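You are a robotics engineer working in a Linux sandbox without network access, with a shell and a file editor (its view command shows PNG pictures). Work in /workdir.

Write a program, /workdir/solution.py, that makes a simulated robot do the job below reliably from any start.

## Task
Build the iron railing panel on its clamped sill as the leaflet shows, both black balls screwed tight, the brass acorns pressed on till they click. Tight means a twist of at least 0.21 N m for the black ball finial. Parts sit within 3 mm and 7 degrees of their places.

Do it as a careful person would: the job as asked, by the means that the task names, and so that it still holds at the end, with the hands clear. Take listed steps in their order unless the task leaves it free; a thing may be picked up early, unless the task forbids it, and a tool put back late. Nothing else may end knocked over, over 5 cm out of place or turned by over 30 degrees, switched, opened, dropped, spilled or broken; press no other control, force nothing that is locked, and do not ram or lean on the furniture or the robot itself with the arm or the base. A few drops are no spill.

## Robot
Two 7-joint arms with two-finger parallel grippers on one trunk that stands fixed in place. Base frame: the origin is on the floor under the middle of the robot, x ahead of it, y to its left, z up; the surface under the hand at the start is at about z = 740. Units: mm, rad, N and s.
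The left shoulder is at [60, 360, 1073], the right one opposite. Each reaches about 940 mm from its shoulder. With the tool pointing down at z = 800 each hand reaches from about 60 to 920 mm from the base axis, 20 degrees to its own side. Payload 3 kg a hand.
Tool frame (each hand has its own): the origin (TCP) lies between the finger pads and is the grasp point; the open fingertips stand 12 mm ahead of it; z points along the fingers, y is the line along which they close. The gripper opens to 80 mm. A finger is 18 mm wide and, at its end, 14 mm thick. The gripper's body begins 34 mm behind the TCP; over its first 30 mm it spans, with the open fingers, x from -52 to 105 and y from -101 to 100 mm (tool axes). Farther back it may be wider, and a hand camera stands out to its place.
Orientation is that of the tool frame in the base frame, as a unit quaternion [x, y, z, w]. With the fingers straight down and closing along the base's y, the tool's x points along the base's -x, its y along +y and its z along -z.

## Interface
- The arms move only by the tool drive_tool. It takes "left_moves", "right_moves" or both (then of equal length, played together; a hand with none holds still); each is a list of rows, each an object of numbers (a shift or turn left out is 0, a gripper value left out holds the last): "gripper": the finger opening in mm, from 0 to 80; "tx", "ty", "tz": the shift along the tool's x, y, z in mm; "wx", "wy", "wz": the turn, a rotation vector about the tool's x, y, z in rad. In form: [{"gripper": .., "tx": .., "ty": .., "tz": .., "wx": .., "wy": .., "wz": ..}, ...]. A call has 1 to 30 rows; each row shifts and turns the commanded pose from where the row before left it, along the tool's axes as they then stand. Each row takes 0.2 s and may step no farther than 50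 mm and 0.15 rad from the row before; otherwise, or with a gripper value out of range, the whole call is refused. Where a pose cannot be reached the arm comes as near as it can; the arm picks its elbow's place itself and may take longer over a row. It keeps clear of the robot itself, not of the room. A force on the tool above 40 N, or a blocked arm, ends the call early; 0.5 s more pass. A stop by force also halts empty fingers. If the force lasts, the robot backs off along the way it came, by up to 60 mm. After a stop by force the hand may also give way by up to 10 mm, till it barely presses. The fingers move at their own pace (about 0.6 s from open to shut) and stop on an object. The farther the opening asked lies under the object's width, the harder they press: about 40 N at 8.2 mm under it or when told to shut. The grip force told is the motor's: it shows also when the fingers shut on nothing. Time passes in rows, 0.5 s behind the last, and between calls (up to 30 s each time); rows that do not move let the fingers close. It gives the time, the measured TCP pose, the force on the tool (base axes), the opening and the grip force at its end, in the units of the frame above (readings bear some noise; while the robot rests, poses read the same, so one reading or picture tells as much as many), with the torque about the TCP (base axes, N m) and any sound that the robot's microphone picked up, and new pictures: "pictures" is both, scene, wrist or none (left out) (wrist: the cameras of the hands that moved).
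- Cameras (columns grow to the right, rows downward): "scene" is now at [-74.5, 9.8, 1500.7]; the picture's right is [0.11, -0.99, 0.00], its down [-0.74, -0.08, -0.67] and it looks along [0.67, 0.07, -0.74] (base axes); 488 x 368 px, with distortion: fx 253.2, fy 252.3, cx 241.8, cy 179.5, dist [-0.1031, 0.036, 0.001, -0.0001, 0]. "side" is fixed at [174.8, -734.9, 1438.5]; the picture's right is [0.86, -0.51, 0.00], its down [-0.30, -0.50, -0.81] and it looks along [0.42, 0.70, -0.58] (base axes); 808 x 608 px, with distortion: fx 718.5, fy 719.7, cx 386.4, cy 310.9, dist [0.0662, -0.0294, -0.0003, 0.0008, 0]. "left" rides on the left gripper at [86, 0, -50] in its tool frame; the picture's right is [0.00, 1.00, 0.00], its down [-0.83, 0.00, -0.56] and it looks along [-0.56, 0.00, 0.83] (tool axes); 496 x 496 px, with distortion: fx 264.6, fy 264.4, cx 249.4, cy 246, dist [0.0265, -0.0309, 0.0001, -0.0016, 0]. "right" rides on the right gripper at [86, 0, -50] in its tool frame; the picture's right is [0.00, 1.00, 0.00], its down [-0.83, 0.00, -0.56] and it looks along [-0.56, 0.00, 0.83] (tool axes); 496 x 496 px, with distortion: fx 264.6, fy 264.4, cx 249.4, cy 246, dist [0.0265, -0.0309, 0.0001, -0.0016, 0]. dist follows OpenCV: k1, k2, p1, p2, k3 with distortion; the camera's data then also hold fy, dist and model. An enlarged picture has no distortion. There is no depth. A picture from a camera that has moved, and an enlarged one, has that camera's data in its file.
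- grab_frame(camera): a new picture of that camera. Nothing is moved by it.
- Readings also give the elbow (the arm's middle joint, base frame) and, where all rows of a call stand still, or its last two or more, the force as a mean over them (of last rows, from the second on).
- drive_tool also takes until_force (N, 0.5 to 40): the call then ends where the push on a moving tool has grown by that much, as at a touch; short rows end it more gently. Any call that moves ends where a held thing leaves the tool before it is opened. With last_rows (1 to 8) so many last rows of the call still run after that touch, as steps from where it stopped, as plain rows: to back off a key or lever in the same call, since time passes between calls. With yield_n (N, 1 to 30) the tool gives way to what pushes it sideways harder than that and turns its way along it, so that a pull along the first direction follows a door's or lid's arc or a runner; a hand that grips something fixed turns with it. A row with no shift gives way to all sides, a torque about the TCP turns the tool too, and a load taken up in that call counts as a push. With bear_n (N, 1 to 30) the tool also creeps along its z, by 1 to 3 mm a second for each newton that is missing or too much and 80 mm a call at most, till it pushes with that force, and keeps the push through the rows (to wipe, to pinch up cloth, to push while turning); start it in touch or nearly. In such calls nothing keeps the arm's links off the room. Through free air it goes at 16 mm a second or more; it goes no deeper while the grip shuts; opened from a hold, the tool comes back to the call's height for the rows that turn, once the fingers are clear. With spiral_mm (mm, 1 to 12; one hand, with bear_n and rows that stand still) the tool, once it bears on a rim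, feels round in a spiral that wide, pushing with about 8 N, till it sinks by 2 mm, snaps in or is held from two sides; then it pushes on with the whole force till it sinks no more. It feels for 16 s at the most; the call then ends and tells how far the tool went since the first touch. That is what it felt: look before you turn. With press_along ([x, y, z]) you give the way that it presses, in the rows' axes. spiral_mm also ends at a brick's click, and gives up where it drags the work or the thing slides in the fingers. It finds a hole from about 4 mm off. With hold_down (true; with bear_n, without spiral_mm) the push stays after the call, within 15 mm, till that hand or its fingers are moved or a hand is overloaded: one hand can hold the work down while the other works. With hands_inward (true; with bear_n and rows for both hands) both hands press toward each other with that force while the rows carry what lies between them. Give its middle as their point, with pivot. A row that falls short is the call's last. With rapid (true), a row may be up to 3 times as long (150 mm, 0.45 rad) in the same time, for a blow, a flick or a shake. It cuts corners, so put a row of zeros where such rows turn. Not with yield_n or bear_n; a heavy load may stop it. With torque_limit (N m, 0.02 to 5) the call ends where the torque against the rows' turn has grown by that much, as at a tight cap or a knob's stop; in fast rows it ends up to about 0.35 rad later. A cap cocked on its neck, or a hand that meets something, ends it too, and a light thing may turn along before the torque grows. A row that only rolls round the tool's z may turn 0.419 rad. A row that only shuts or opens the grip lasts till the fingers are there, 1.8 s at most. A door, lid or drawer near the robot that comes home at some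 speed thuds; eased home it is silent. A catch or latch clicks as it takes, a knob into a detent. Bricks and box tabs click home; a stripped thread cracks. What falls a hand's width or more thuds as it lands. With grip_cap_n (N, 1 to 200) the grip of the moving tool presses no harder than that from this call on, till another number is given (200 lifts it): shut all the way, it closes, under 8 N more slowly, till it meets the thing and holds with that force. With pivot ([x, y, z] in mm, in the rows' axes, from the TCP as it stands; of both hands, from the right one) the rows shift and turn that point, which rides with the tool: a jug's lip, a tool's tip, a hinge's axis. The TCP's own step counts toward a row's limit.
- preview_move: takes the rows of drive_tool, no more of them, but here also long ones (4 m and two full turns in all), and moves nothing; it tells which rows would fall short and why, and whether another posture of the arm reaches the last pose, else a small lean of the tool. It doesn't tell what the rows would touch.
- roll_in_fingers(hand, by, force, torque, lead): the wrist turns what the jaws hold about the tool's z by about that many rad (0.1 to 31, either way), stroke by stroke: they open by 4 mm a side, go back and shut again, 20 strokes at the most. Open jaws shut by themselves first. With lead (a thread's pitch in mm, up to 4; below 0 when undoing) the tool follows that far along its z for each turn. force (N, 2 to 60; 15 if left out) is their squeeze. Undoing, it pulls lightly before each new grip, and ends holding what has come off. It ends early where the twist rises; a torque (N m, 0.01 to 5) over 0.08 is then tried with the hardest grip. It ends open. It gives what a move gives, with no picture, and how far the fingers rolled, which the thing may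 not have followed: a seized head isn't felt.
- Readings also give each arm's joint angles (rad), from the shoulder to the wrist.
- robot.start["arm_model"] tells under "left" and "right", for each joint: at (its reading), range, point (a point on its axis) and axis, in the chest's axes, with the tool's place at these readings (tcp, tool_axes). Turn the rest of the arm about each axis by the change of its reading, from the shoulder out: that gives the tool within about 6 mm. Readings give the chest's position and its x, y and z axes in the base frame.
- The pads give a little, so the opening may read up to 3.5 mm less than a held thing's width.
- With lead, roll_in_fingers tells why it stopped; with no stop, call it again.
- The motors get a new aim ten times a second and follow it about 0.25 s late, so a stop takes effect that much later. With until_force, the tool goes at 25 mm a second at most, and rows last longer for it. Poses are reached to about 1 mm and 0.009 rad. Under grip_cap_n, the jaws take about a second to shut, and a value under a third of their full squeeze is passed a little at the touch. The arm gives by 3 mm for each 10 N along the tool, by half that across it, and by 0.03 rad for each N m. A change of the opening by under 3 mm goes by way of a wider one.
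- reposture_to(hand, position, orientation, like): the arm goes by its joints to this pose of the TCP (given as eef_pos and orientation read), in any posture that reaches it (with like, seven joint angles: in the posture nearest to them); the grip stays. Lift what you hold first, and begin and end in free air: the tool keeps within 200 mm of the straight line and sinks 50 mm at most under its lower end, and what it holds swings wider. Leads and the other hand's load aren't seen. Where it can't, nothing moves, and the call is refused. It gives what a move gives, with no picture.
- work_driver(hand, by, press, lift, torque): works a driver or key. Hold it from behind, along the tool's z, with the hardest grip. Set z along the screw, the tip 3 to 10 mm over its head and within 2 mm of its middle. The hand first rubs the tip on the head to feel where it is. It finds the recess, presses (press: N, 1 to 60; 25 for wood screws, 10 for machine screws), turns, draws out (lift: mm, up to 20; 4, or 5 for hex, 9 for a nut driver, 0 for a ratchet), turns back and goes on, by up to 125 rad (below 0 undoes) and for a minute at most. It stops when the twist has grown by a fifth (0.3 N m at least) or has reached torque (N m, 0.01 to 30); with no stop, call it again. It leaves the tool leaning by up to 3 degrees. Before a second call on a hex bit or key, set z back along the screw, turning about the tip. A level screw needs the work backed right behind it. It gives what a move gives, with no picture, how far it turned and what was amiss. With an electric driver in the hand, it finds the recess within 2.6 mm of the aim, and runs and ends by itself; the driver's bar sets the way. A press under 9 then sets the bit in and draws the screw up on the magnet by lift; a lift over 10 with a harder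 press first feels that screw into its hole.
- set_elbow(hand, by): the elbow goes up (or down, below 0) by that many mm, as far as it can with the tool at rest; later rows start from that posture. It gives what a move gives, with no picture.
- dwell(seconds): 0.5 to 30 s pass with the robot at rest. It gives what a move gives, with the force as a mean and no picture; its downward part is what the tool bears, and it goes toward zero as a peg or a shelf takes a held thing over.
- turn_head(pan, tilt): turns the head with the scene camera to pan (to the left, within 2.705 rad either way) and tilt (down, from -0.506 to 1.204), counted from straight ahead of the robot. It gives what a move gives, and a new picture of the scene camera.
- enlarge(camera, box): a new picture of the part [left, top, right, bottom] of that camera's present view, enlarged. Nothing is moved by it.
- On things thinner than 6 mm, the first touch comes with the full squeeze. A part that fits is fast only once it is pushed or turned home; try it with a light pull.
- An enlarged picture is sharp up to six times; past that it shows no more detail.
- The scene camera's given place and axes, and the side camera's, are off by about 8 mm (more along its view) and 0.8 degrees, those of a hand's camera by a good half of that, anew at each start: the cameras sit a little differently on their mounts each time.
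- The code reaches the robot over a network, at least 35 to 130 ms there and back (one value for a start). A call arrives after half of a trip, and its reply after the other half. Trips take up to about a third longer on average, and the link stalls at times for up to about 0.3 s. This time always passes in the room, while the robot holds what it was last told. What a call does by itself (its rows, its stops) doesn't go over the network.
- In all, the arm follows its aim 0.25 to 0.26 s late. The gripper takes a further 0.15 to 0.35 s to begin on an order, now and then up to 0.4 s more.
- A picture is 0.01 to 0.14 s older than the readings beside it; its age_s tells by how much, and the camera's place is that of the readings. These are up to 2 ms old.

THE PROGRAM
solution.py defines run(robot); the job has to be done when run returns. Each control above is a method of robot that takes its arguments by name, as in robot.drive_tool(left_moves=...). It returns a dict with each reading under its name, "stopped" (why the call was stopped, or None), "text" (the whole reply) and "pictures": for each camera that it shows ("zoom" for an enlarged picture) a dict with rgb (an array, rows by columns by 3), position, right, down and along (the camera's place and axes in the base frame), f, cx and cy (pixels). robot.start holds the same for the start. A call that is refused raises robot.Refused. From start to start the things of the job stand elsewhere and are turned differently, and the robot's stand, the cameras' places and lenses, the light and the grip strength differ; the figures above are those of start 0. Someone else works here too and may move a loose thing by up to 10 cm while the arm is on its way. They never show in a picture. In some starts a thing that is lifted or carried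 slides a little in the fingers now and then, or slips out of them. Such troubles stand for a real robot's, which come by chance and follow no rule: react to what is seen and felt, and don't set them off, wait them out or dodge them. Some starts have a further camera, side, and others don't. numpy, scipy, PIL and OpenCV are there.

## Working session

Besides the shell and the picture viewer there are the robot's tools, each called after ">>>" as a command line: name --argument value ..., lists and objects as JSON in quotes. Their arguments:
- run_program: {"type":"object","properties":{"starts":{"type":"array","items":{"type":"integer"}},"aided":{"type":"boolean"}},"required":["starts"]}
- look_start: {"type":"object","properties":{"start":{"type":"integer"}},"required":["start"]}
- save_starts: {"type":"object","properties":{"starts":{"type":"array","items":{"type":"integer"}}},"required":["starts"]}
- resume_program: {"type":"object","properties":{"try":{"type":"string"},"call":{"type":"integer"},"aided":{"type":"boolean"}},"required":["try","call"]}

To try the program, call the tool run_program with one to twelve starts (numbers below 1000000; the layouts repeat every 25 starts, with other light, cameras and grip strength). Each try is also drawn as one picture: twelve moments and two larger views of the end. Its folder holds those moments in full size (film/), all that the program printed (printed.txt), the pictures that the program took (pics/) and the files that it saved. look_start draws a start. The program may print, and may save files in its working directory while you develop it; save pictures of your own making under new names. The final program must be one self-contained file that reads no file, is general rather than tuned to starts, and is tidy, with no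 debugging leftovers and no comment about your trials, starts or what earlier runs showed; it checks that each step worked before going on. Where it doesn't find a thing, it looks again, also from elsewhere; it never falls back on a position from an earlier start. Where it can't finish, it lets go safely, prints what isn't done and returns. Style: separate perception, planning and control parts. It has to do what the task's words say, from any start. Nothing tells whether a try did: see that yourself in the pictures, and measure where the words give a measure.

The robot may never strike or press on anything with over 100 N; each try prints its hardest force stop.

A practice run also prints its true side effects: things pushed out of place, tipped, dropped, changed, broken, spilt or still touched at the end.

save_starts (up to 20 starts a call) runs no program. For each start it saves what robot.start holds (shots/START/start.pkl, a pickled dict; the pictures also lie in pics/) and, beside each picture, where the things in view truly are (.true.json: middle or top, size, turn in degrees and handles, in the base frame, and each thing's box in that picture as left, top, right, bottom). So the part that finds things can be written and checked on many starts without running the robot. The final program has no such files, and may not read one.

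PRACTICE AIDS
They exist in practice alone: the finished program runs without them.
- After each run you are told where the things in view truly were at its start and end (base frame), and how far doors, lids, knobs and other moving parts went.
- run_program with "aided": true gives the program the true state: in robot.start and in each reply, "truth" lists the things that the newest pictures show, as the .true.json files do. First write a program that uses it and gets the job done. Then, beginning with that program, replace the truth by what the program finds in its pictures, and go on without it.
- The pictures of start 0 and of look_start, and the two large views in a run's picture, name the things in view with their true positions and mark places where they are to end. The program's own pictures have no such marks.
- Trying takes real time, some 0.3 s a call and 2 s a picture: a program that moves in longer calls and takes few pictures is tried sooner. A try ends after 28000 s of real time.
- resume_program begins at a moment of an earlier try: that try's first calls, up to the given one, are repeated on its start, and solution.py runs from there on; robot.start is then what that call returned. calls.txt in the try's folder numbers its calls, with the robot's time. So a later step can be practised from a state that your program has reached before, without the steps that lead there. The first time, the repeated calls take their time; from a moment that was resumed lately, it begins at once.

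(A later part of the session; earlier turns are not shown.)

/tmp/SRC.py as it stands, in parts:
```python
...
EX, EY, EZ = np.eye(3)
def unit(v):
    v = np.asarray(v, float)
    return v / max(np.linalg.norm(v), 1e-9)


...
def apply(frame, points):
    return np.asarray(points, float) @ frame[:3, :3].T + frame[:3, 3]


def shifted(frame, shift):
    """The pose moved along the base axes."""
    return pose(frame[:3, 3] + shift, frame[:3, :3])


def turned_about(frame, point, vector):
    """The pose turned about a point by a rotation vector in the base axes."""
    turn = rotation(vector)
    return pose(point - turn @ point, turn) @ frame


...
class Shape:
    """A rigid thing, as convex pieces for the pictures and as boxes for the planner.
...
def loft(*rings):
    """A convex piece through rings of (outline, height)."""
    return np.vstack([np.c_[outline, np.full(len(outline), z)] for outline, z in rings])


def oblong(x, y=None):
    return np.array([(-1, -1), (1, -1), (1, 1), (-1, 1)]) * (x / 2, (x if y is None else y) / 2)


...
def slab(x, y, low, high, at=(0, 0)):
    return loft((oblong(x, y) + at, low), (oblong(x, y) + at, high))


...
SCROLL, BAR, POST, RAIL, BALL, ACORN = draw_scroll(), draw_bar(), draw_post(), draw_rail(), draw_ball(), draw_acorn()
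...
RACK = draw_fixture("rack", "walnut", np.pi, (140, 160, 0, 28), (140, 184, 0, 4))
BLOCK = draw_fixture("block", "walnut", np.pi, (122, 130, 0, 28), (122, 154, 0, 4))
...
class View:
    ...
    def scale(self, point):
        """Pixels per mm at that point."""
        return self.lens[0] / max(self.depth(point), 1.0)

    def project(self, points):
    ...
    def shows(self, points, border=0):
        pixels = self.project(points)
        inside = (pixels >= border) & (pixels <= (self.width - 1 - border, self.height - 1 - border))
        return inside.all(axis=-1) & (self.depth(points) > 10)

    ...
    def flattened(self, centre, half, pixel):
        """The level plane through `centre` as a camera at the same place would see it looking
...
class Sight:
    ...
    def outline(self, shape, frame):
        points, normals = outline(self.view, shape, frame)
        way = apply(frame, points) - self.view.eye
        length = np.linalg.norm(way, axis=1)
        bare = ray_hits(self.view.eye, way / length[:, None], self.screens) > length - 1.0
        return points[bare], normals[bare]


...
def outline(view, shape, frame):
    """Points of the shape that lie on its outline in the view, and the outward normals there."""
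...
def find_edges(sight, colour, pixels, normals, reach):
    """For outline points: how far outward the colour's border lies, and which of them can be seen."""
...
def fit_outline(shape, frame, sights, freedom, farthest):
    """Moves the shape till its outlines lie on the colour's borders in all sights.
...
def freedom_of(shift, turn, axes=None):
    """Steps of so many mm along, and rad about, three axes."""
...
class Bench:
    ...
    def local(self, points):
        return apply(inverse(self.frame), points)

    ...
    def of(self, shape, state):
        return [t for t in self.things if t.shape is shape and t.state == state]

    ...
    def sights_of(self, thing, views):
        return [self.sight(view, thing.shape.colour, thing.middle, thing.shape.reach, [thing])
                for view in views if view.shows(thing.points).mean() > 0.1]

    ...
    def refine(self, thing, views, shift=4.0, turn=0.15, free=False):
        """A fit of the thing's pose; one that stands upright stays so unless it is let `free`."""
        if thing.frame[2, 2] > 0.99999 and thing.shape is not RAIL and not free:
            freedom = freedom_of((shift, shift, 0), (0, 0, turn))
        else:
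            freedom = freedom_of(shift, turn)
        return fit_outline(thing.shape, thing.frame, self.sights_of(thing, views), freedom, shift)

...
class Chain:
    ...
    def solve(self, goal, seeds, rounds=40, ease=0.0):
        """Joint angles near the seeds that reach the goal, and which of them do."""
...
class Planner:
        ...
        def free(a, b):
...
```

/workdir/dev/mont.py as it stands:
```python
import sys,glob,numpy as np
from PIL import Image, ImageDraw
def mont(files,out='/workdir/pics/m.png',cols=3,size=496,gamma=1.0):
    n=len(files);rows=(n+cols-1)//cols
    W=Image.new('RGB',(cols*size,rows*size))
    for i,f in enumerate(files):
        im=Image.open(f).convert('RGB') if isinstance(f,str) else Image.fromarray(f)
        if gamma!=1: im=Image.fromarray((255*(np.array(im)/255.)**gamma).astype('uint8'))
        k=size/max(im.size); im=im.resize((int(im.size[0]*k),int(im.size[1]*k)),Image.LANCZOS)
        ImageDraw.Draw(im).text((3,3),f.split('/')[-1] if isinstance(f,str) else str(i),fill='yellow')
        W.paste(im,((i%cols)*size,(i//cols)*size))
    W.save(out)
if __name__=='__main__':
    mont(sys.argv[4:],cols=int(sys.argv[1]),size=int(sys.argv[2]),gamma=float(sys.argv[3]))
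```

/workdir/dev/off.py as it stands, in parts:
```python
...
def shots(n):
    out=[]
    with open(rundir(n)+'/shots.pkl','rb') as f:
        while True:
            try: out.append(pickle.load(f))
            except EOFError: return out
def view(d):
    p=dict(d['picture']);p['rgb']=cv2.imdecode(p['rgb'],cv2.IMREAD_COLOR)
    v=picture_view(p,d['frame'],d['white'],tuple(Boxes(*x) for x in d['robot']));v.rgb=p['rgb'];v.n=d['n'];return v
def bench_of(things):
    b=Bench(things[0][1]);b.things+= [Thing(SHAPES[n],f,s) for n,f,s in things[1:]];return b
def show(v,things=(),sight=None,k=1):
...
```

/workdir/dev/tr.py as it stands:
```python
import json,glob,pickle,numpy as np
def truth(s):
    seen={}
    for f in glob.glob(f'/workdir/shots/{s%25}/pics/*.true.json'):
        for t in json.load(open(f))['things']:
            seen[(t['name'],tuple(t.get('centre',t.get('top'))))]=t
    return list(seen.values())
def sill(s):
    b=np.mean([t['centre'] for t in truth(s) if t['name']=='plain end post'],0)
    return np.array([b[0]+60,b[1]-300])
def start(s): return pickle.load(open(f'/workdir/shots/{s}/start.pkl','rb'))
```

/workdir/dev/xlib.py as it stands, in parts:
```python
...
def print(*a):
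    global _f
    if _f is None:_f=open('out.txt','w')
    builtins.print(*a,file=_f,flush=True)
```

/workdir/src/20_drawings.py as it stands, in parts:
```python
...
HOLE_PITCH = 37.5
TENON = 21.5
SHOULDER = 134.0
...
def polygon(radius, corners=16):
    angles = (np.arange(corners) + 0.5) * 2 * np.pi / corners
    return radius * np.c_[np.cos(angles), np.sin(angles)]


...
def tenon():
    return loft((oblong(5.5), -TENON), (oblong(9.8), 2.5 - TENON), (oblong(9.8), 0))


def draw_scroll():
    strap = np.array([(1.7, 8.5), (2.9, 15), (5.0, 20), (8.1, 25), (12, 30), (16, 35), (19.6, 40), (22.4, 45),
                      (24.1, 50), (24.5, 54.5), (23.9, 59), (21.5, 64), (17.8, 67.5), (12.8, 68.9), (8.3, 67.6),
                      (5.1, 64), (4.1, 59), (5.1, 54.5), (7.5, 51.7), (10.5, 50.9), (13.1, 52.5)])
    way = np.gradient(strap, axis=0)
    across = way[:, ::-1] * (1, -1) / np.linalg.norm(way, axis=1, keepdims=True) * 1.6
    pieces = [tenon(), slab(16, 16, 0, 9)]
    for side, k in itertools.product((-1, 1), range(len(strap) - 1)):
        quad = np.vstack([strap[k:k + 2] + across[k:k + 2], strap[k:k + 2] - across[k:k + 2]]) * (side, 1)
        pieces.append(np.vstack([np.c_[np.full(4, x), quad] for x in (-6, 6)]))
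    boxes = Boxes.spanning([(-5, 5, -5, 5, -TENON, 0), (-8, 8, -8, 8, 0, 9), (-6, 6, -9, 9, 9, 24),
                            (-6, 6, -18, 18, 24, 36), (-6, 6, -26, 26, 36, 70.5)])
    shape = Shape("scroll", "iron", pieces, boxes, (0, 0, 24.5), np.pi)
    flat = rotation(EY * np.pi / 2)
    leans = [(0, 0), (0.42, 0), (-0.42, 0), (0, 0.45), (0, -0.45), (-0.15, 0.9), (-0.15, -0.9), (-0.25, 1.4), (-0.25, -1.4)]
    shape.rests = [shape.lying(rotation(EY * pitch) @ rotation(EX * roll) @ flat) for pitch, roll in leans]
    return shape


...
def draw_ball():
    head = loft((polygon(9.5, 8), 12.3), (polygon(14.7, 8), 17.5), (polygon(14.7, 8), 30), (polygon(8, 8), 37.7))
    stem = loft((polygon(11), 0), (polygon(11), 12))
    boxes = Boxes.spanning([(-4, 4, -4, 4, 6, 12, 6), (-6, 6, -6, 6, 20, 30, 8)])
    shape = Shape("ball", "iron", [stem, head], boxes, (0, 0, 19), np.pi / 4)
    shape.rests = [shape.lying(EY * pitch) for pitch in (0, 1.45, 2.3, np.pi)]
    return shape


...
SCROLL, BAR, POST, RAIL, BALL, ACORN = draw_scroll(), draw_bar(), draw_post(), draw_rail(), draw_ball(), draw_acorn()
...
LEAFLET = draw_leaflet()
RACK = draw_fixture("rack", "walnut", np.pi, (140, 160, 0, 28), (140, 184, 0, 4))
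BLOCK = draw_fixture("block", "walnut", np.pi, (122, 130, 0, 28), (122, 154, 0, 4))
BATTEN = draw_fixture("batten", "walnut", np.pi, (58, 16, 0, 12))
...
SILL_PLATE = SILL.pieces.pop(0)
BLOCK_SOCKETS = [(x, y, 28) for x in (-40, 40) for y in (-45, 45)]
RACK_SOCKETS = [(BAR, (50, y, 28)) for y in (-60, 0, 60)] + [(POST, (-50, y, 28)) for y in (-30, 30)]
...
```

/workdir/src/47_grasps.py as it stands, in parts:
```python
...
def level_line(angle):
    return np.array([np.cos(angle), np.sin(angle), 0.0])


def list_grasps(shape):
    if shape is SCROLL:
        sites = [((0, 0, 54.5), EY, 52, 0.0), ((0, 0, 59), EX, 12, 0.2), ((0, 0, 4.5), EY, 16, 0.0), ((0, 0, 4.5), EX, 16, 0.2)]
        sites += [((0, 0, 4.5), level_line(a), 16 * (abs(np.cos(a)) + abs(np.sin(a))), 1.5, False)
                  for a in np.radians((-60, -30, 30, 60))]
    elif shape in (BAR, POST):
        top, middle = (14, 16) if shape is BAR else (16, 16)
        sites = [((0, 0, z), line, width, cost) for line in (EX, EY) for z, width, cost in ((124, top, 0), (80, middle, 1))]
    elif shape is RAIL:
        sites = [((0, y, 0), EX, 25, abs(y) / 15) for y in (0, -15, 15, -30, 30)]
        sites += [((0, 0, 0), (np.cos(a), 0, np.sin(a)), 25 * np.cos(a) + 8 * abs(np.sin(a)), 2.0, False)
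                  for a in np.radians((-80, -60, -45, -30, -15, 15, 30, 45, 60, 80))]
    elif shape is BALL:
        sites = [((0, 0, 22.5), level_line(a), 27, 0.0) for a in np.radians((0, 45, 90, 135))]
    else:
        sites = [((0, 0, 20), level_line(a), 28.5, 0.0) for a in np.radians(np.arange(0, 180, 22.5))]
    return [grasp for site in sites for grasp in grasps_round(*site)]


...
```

View /workdir/pics/m.png

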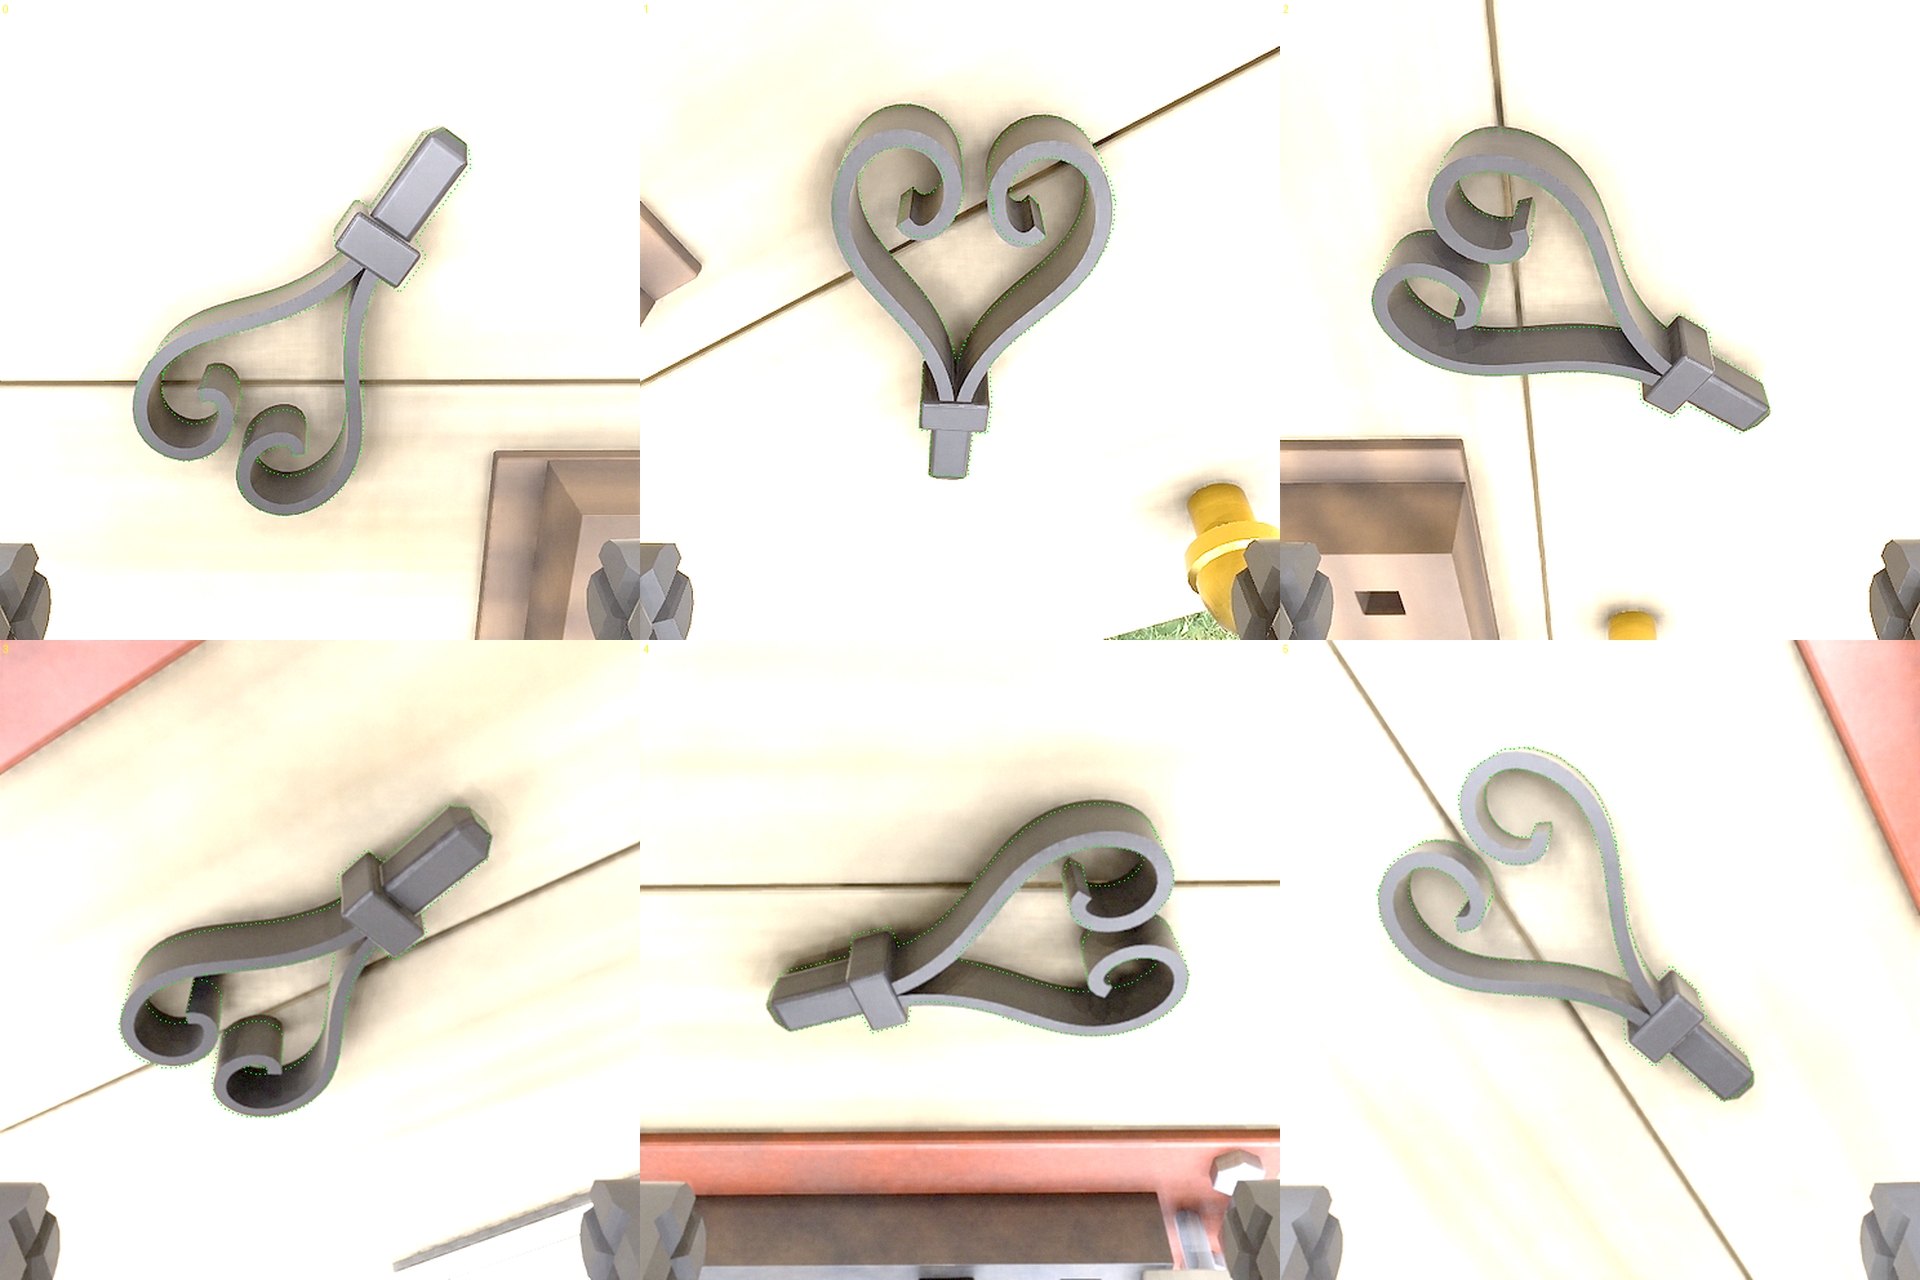

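```bash
cd /workdir/dev; cat > t10.py <<'EOF'
from off import *
key=(9,18);S=shots(key)
STRAP=np.array([(1.7, 8.5), (2.9, 15), (5.0, 20), (8.1, 25), (12, 30), (16, 35), (19.6, 40), (22.4, 45),
                      (24.1, 50), (24.5, 54.5), (23.9, 59), (21.5, 64), (17.8, 67.5), (12.8, 68.9), (8.3, 67.6),
                      (5.1, 64), (4.1, 59), (5.1, 54.5), (7.5, 51.7), (10.5, 50.9), (13.1, 52.5)])
def make(p):
    depth,th,cx,cy,ch,tw,tl,tip,cl=p[:9]
    way = np.gradient(STRAP, axis=0);n=way[:, ::-1] * (1, -1) / np.linalg.norm(way, axis=1, keepdims=True)
    strap=STRAP+n*np.interp(np.arange(21),np.linspace(0,20,11),p[9:20])[:,None]
    strap[-1]+=unit(way[-1])*p[20]
    way = np.gradient(strap, axis=0)
    across = way[:, ::-1] * (1, -1) / np.linalg.norm(way, axis=1, keepdims=True) * th/2
    pieces = [loft((oblong(tip), -tl), (oblong(tw), cl - tl), (oblong(tw), 0)), slab(cx, cy, 0, ch)]
    for side, k in itertools.product((-1, 1), range(len(strap) - 1)):
        quad = np.vstack([strap[k:k + 2] + across[k:k + 2], strap[k:k + 2] - across[k:k + 2]]) * (side, 1)
        pieces.append(np.vstack([np.c_[np.full(4, x), quad] for x in (-depth/2, depth/2)]))
    s=Shape('scroll','iron',pieces,SCROLL.boxes,SCROLL.middle,np.pi);s.strap=strap;return s
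def fit_dims(make,p,sets,spread,rounds=4,free=freedom_of(2,.05)):
    p=np.array(p,float);p0=p.copy()
    for it in range(rounds):
        sh=make(p);J=[];R=[]
        for n,st in enumerate(sets):
            f=fit_outline(sh,st[0],st[1],free,2.0);st[0]=f.frame
            print('  match %.2f'%f.match,apply(f.frame,sh.middle))
            for s in st[1]:
                pts,nor=s.outline(sh,f.frame);v=s.view;px=v.project(apply(f.frame,pts));sc=v.scale(apply(f.frame,sh.middle))
                off,_=find_edges(s,sh.colour,px,nor,int(2.2*sc));ok=np.isfinite(off);pts,nor,px,off=pts[ok],nor[ok],px[ok],off[ok]
                # express each point by the two ends of its edge
                A=[];B=[];base=0
                for pc in sh.pieces:
                    i,j=np.triu_indices(len(pc),1);A+=list(i+base);B+=list(j+base);base+=len(pc)
                P=np.vstack(sh.pieces);A=np.array(A);B=np.array(B);d=P[B]-P[A]
                t=np.clip(((pts[:,None]-P[A])*d).sum(2)/np.maximum((d*d).sum(1),1e-9),0,1)
                e=np.linalg.norm(P[A]+t[...,None]*d-pts[:,None],axis=2).argmin(1);t=t[np.arange(len(e)),e]
                j=np.zeros((len(pts),len(p)+6*len(sets)))
                for k in range(len(p)):
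                    q=p.copy();q[k]+=.05;Q=np.vstack(make(q).pieces)
                    j[:,k]=((v.project(apply(f.frame,Q[A[e]]+t[:,None]*(Q[B[e]]-Q[A[e]])))-px)*nor).sum(1)/.05/sc
                c=apply(f.frame,sh.middle)
                for k in range(6):
                    stp=free[:,k]*1e-2;g=shifted(turned_about(f.frame,c,stp[3:]),stp[:3])
                    j[:,len(p)+6*n+k]=((v.project(apply(g,pts))-px)*nor).sum(1)/1e-2/sc
                J.append(j);R.append(off/sc)
        J=np.vstack(J);R=np.concatenate(R);w=1/(1+(R/(1.2 if it<2 else .5))**2)**1.5/.3**2/4
        pr=np.r_[1/np.array(spread,float)**2,np.ones(6*len(sets))]
        x=np.linalg.solve(J.T@(w[:,None]*J)+np.diag(pr),J.T@(w*R)-pr*np.r_[p-p0,np.zeros(6*len(sets))])
        p+=x[:len(p)];print(it,np.median(abs(R)),p)
    return p
if __name__=='__main__':
  sets=[]
  for ns,near in (((26,27,28,29),(-81,-454)),((32,33,34,35),(100,-119))):
    b=bench_of(S[ns[-1]]['things']);V=[view(S[k]) for k in ns]
    p=min([t for t in b.things if t.shape is SCROLL],key=lambda t:np.linalg.norm(b.local(t.middle)[:2]-near))
    sets.append([p.frame,b.sights_of(p,V)])
  p=fit_dims(make,[14,3.2,15.5,15.5,9,9.8,21.5,5.5,2.5]+[0]*12,sets,[2]*9+[1]*12,5)
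  print(make(p).strap.round(1).tolist())
  for st in sets: print(st[0])
EOF
python3 t10.py
```

```text
  match 0.80 [ 485.38 -335.35  747.85]
  match 0.82 [665.9    0.96 747.78]
0 0.27009209237417475 [14.6   2.91 14.97 15.54  8.55  9.38 21.82  5.74  2.82  0.22  0.36 -0.22  0.23  0.16 -0.06  0.06 -0.03  0.14  0.26 -0.17 -0.  ]
  match 0.82 [ 485.48 -335.32  747.79]
  match 0.83 [665.96   0.91 747.77]
1 0.23185018919442413 [14.69  2.85 14.99 15.55  8.38  9.23 21.9   5.64  2.72  0.25  0.44 -0.23  0.3   0.21 -0.08  0.04 -0.06  0.15  0.37 -0.19 -0.04]
  match 0.82 [ 485.53 -335.32  747.76]
  match 0.83 [665.99   0.86 747.78]
2 0.23389078734389562 [14.56  2.92 15.02 15.49  8.46  9.17 21.97  5.54  2.73  0.29  0.42 -0.27  0.26  0.17 -0.1   0.06 -0.07  0.15  0.38 -0.21 -0.05]
  match 0.82 [ 485.53 -335.31  747.77]
  match 0.83 [665.98   0.88 747.79]
3 0.2267532798136206 [14.49  2.95 15.06 15.46  8.48  9.15 21.98  5.54  2.73  0.33  0.41 -0.28  0.24  0.15 -0.1   0.06 -0.09  0.16  0.39 -0.22 -0.06]
  match 0.82 [ 485.53 -335.32  747.77]
  match 0.83 [665.98   0.89 747.8 ]
4 0.2217413687525067 [14.45  2.98 15.08 15.44  8.5   9.15 21.98  5.54  2.73  0.34  0.4  -0.29  0.23  0.14 -0.11  0.06 -0.09  0.16  0.4  -0.23 -0.06]
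[[2.0, 8.4], [3.3, 14.9], [5.4, 19.8], [8.1, 25.0], [11.8, 30.2], [16.0, 35.0], [19.8, 39.9], [22.6, 44.9], [24.2, 50.0], [24.5, 54.5], [23.8, 59.0], [21.5, 64.0], [17.8, 67.6], [12.8, 68.9], [8.4, 67.5], [5.1, 64.0], [3.9, 59.0], [4.8, 54.4], [7.3, 51.4], [10.5, 50.8], [12.9, 52.7]]
[[  -0.01    0.56    0.83  465.26]
 [   0.02    0.83   -0.56 -321.56]
 [  -1.      0.02   -0.02  748.18]
 [   0.      0.      0.      1.  ]]
[[ -0.     0.96   0.29 659.  ]
 [  0.02   0.29  -0.96  24.36]
 [ -1.     0.    -0.02 748.21]
 [  0.     0.     0.     1.  ]]
```

```bash
cd /workdir/dev; cat > t11.py <<'EOF'
from t10 import *
sh=make(np.array([14.5,3,15.2,15.4,8.5,9.3,22,5.5,2.7,0.34,0.4,-0.29,0.23,0.14,-0.11,0.06,-0.09,0.16,0.4,-0.23,-0.06]))
ims=[]
for ns,near in (((26,27,28,29),(-81,-454)),((32,33,34,35),(100,-119))):
    b=bench_of(S[ns[-1]]['things']);V=[view(S[k]) for k in ns]
    p=min([t for t in b.things if t.shape is SCROLL],key=lambda t:np.linalg.norm(b.local(t.middle)[:2]-near))
    sg=b.sights_of(p,V);f=fit_outline(sh,p.frame,sg,freedom_of(2,.05),2.0)
    for s in sg[:3]:
        v=s.view
        im=(np.clip(v.image*(.9,.8,.65),0,1)**.6*255).astype('uint8')
        pts,nor=s.outline(sh,f.frame);px=v.project(apply(f.frame,pts));off,seen=find_edges(s,'iron',px,nor,4)
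        im=cv2.resize(im,None,fx=2,fy=2,interpolation=cv2.INTER_CUBIC)
        for u,o in zip(px,off):
            cv2.circle(im,(int(u[0]*2+.5),int(u[1]*2+.5)),1,(0,255,0) if abs(o)<2 else (255,0,0) if np.isnan(o) else (0,0,255),-1)
        ims.append(im[150:850,150:850])
mont(ims,cols=3,size=640)
EOF
python3 t11.py
```

```text
(no output)
```

View /workdir/pics/m.png

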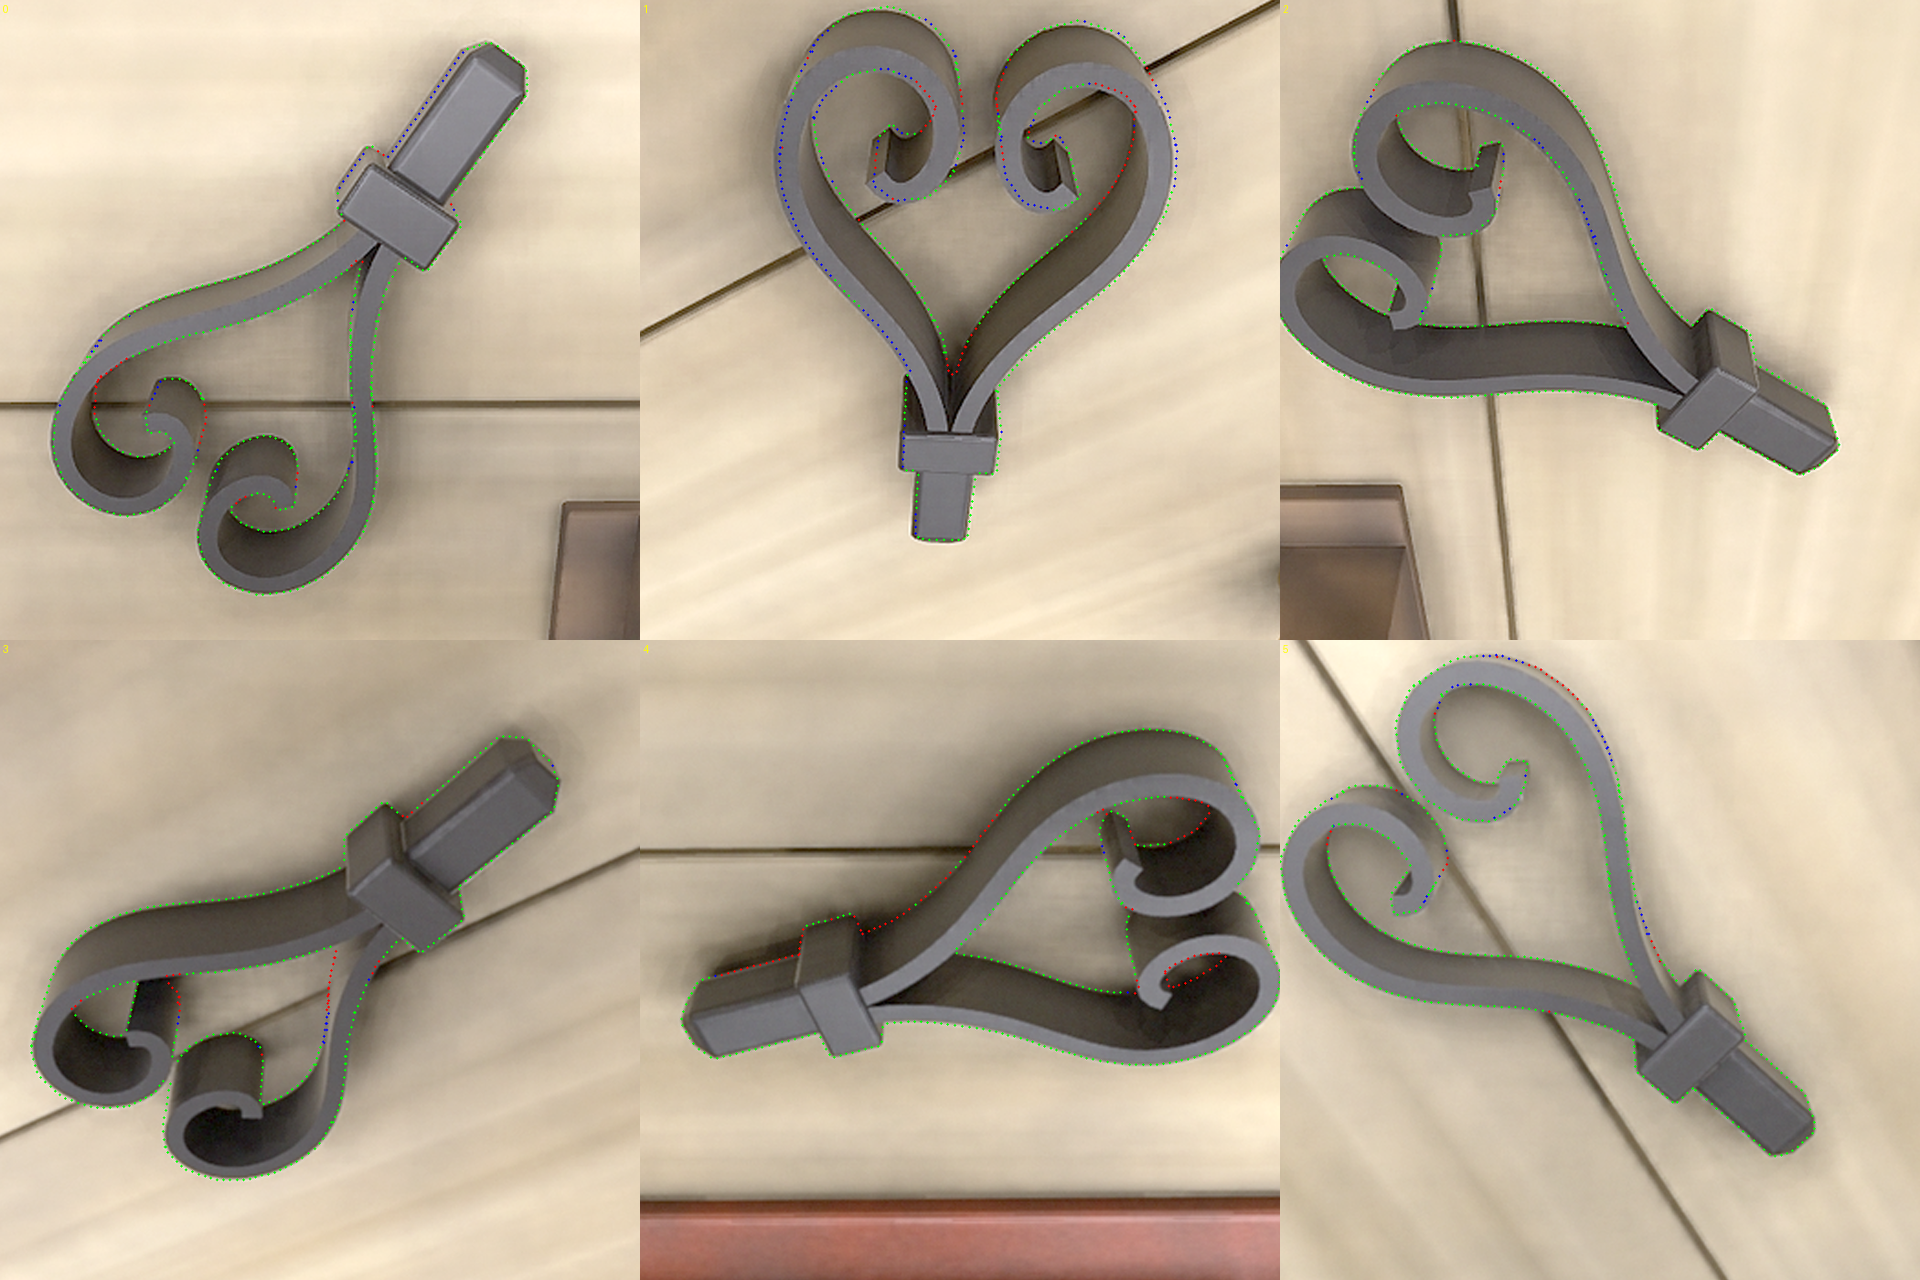

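```bash
cd /workdir; python3 - <<'EOF'
import re
s=open('src/20_drawings.py').read()
s=s.replace('''np.array([(1.7, 8.5), (2.9, 15), (5.0, 20), (8.1, 25), (12, 30), (16, 35), (19.6, 40), (22.4, 45),
                      (24.1, 50), (24.5, 54.5), (23.9, 59), (21.5, 64), (17.8, 67.5), (12.8, 68.9), (8.3, 67.6),
                      (5.1, 64), (4.1, 59), (5.1, 54.5), (7.5, 51.7), (10.5, 50.9), (13.1, 52.5)])''','''np.array([(2, 8), (3.3, 15), (5.4, 20), (8.1, 25), (11.8, 30), (16, 35), (19.8, 40), (22.6, 45),
                      (24.2, 50), (24.5, 54.5), (23.8, 59), (21.5, 64), (17.8, 67.6), (12.8, 68.9), (8.4, 67.5),
                      (5.1, 64), (3.9, 59), (4.8, 54.4), (7.3, 51.4), (10.5, 50.8), (12.9, 52.7)])''')
s=s.replace("keepdims=True) * 1.6","keepdims=True) * 1.5").replace("slab(16, 16, 0, 9)]","slab(15.5, 15.5, 0, 8.4)]").replace("for x in (-6, 6)]","for x in (-7.1, 7.1)]")
s=s.replace('''(-8, 8, -8, 8, 0, 9), (-6, 6, -9, 9, 9, 24),
                            (-6, 6, -18, 18, 24, 36), (-6, 6, -26, 26, 36, 70.5)])''','''(-8, 8, -8, 8, 0, 9), (-7, 7, -9, 9, 9, 24),
                            (-7, 7, -18, 18, 24, 36), (-7, 7, -26, 26, 36, 70.5)])''')
s=s.replace("TENON = 21.5","TENON = 22.0").replace("loft((oblong(5.5), -TENON), (oblong(9.8), 2.5 - TENON), (oblong(9.8), 0))","loft((oblong(5.5), -TENON), (oblong(9.5), 2.7 - TENON), (oblong(9.5), 0))")
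open('src/20_drawings.py','w').write(s)
s=open('src/47_grasps.py').read()
s=s.replace("((0, 0, 59), EX, 12, 0.2)","((0, 0, 59), EX, 14, 0.2)")
open('src/47_grasps.py','w').write(s)
EOF
cd dev; cat > t12.py <<'EOF'
from off import *
key=(9,18);S=shots(key)
ims=[]
for ns,near in (((20,21,22,23),(141,313)),((24,25),(160,375))):
    b=bench_of(S[ns[-1]]['things']);V=[view(S[k]) for k in ns]
    p=min([t for t in b.things if t.shape is BALL],key=lambda t:np.linalg.norm(b.local(t.middle)[:2]-near))
    sg=b.sights_of(p,V);f=b.refine(p,V)
    for s in sg:
        v=s.view
        im=(np.clip(v.image*(1.2,1.1,.9),0,1)**.6*255).astype('uint8')
        pts,nor=s.outline(p.shape,f.frame);px=v.project(apply(f.frame,pts));off,seen=find_edges(s,'iron',px,nor,4)
        im=cv2.resize(im,None,fx=2,fy=2,interpolation=cv2.INTER_CUBIC)
        for u,o in zip(px,off):
            cv2.circle(im,(int(u[0]*2+.5),int(u[1]*2+.5)),1,(0,255,0) if abs(o)<2 else (255,0,0) if np.isnan(o) else (0,0,255),-1)
        ims.append(im[230:770,230:770])
mont(ims,cols=3,size=540)
EOF
python3 t12.py
```

```text
(no output)
```

View /workdir/pics/m.png

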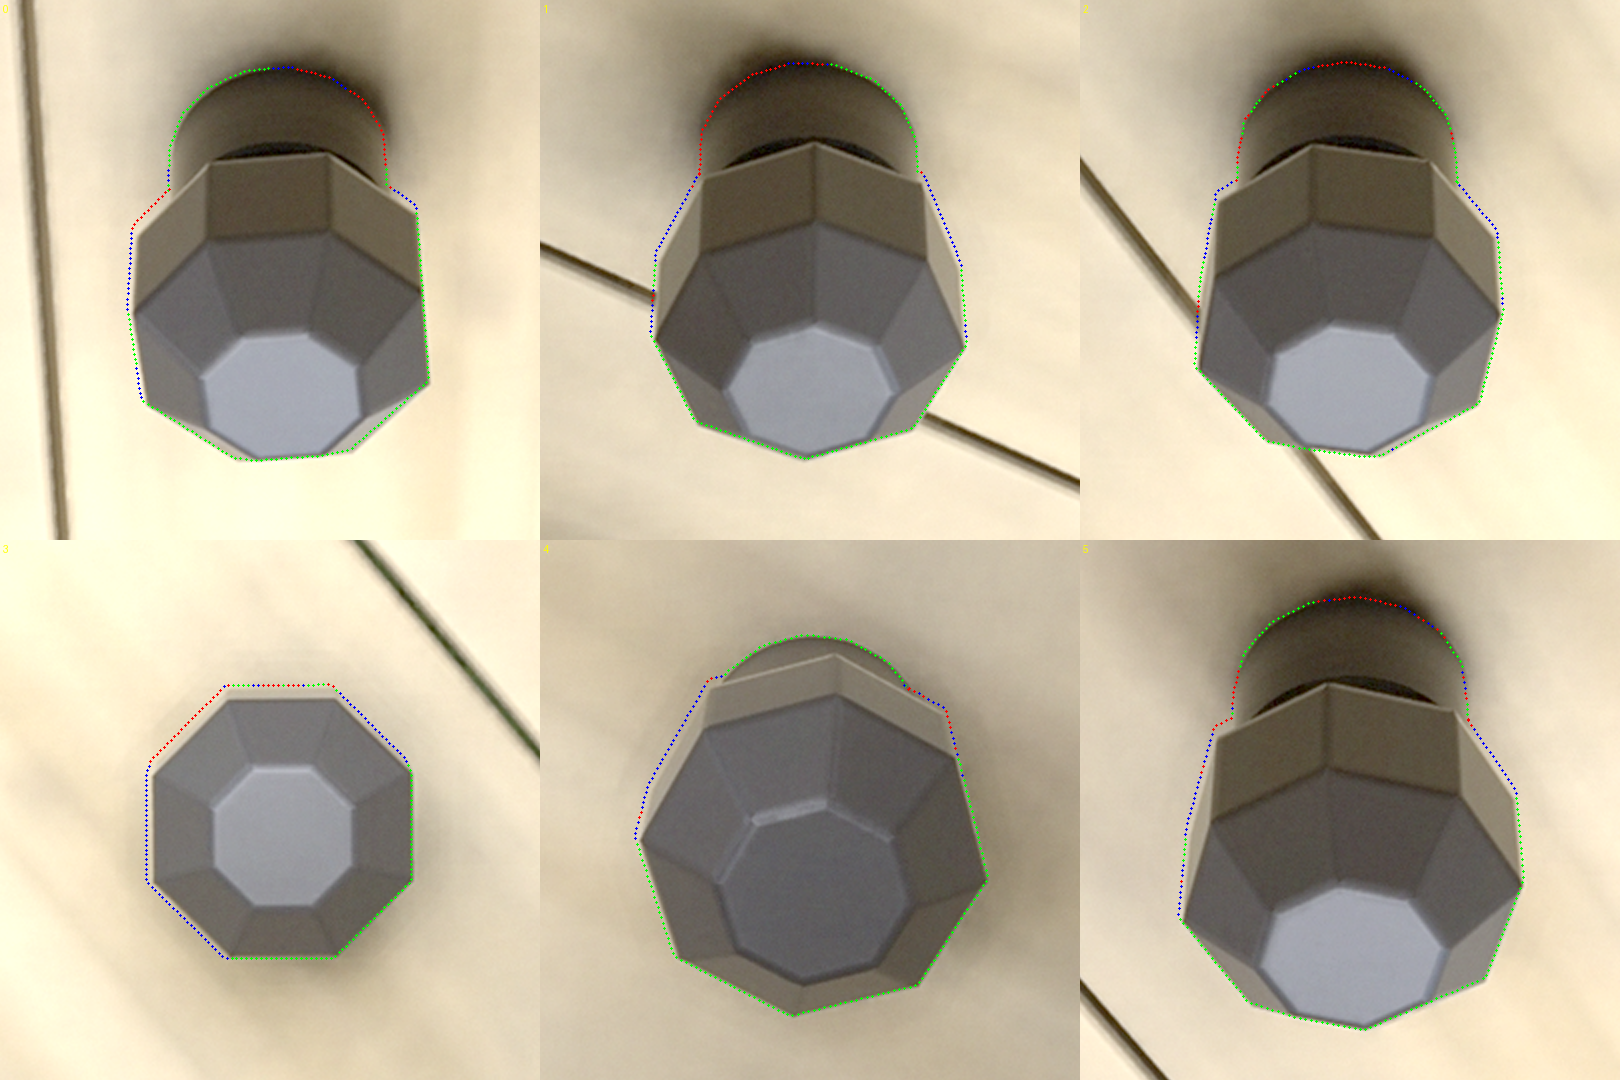

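```bash
cd /workdir/dev; cat > t13.py <<'EOF'
from off import *
key=(9,18);S=shots(key)
b=bench_of(S[-1]['things']);ims=[]
for sh in (BLOCK,RACK):
    t=b.of(sh,'fixed')[0];c=apply(t.frame,(0,0,28));print(b.local(c))
    V=[view(d) for d in S[1:17]];V=[v for v in V if v.shows(apply(t.frame,sh.points)).mean()>.9]
    V=sorted(V,key=lambda v:np.linalg.norm((v.eye-c)[:2]))[:3]
    for v in V:
        f=v.flattened(c,100,1/3)
        im=(np.clip(f.image*(1.2,1.1,.9),0,1)**.6*255).astype('uint8')
        for k in range(0,601,30):
            im[k,::4]=(0,255,255) if k==300 else (0,160,0);im[::4,k]=(0,255,255) if k==300 else (0,160,0)
        ims.append(im);print(v.n,b.local(v.eye))
mont(ims,cols=3,size=601)
EOF
python3 t13.py
```

```text
[  19.73 -335.09   28.  ]
8 [  95.45 -390.63  374.18]
7 [-104.03 -391.34  374.8 ]
[-10.74 332.91  28.  ]
16 [-108.39  400.69  388.52]
15 [ 90.47 400.04 387.42]
```

View /workdir/pics/m.png

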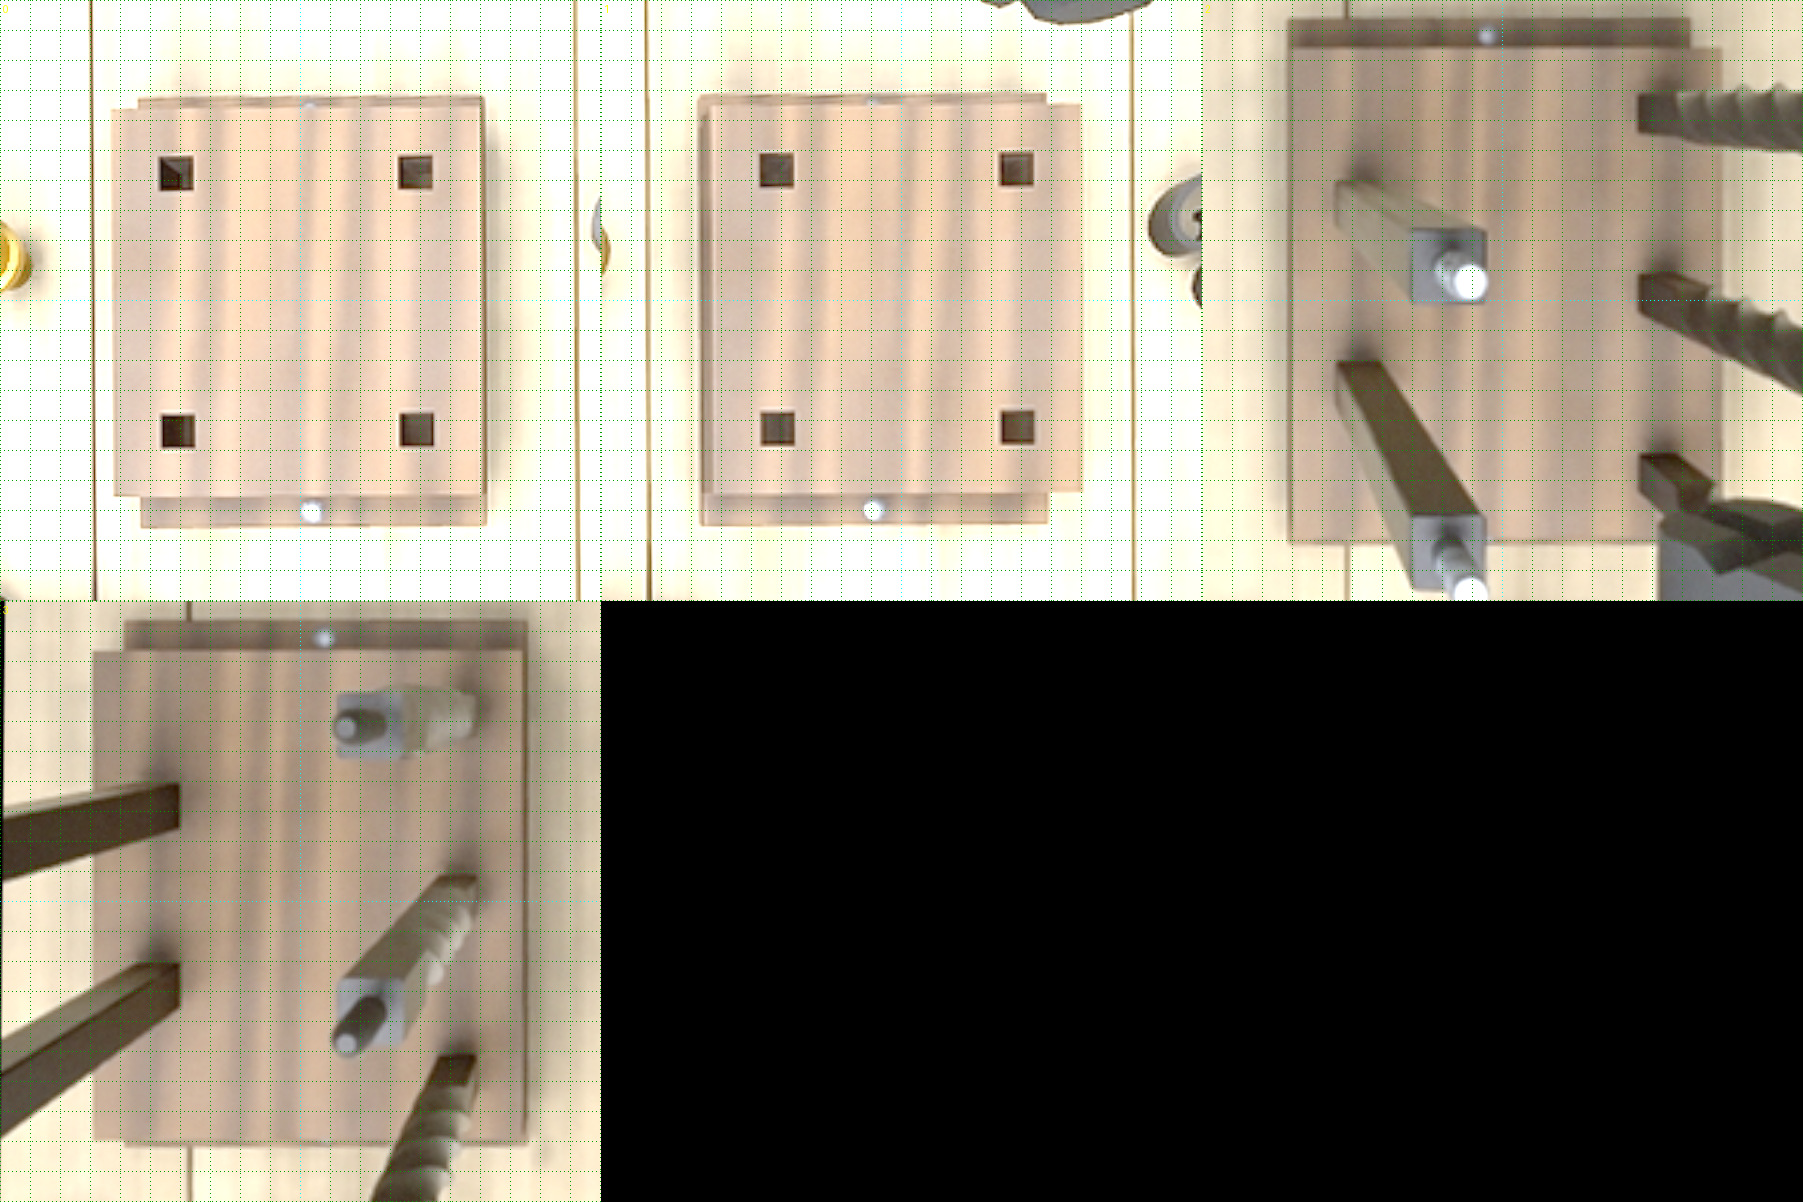

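```bash
cd /workdir; python3 - <<'EOF'
s=open('src/20_drawings.py').read()
s=s.replace("(140, 160, 0, 28), (140, 184, 0, 4)","(144, 164, 0, 28), (144, 188, 0, 4)").replace("(122, 130, 0, 28), (122, 154, 0, 4)","(124, 129, 0, 28), (124, 153, 0, 4)").replace("for y in (-45, 45)]","for y in (-43, 43)]")
s=s.replace("(polygon(14.7, 8), 17.5), (polygon(14.7, 8), 30)","(polygon(14.5, 8), 17.5), (polygon(14.5, 8), 30)")
open('src/20_drawings.py','w').write(s)
s=open('src/47_grasps.py').read()
s=s.replace("level_line(a), 27, 0.0)","level_line(a), 28, 0.0)")
open('src/47_grasps.py','w').write(s)
EOF
cd dev; cat > t14.py <<'EOF'
from off import *
key=(9,18);S=shots(key)
b=bench_of(S[17]['things'])
mont([show(view(S[k]),b.things) for k in (0,5,6,13,14,15)],cols=3,size=560)
print([(d['n'],d['name']) for d in S[:17]])
EOF
python3 t14.py
```

```text
[(0, 'scene'), (1, 'right'), (2, 'right'), (3, 'right'), (4, 'right'), (5, 'right'), (6, 'right'), (7, 'right'), (8, 'right'), (9, 'left'), (10, 'left'), (11, 'left'), (12, 'left'), (13, 'left'), (14, 'left'), (15, 'left'), (16, 'left')]
```

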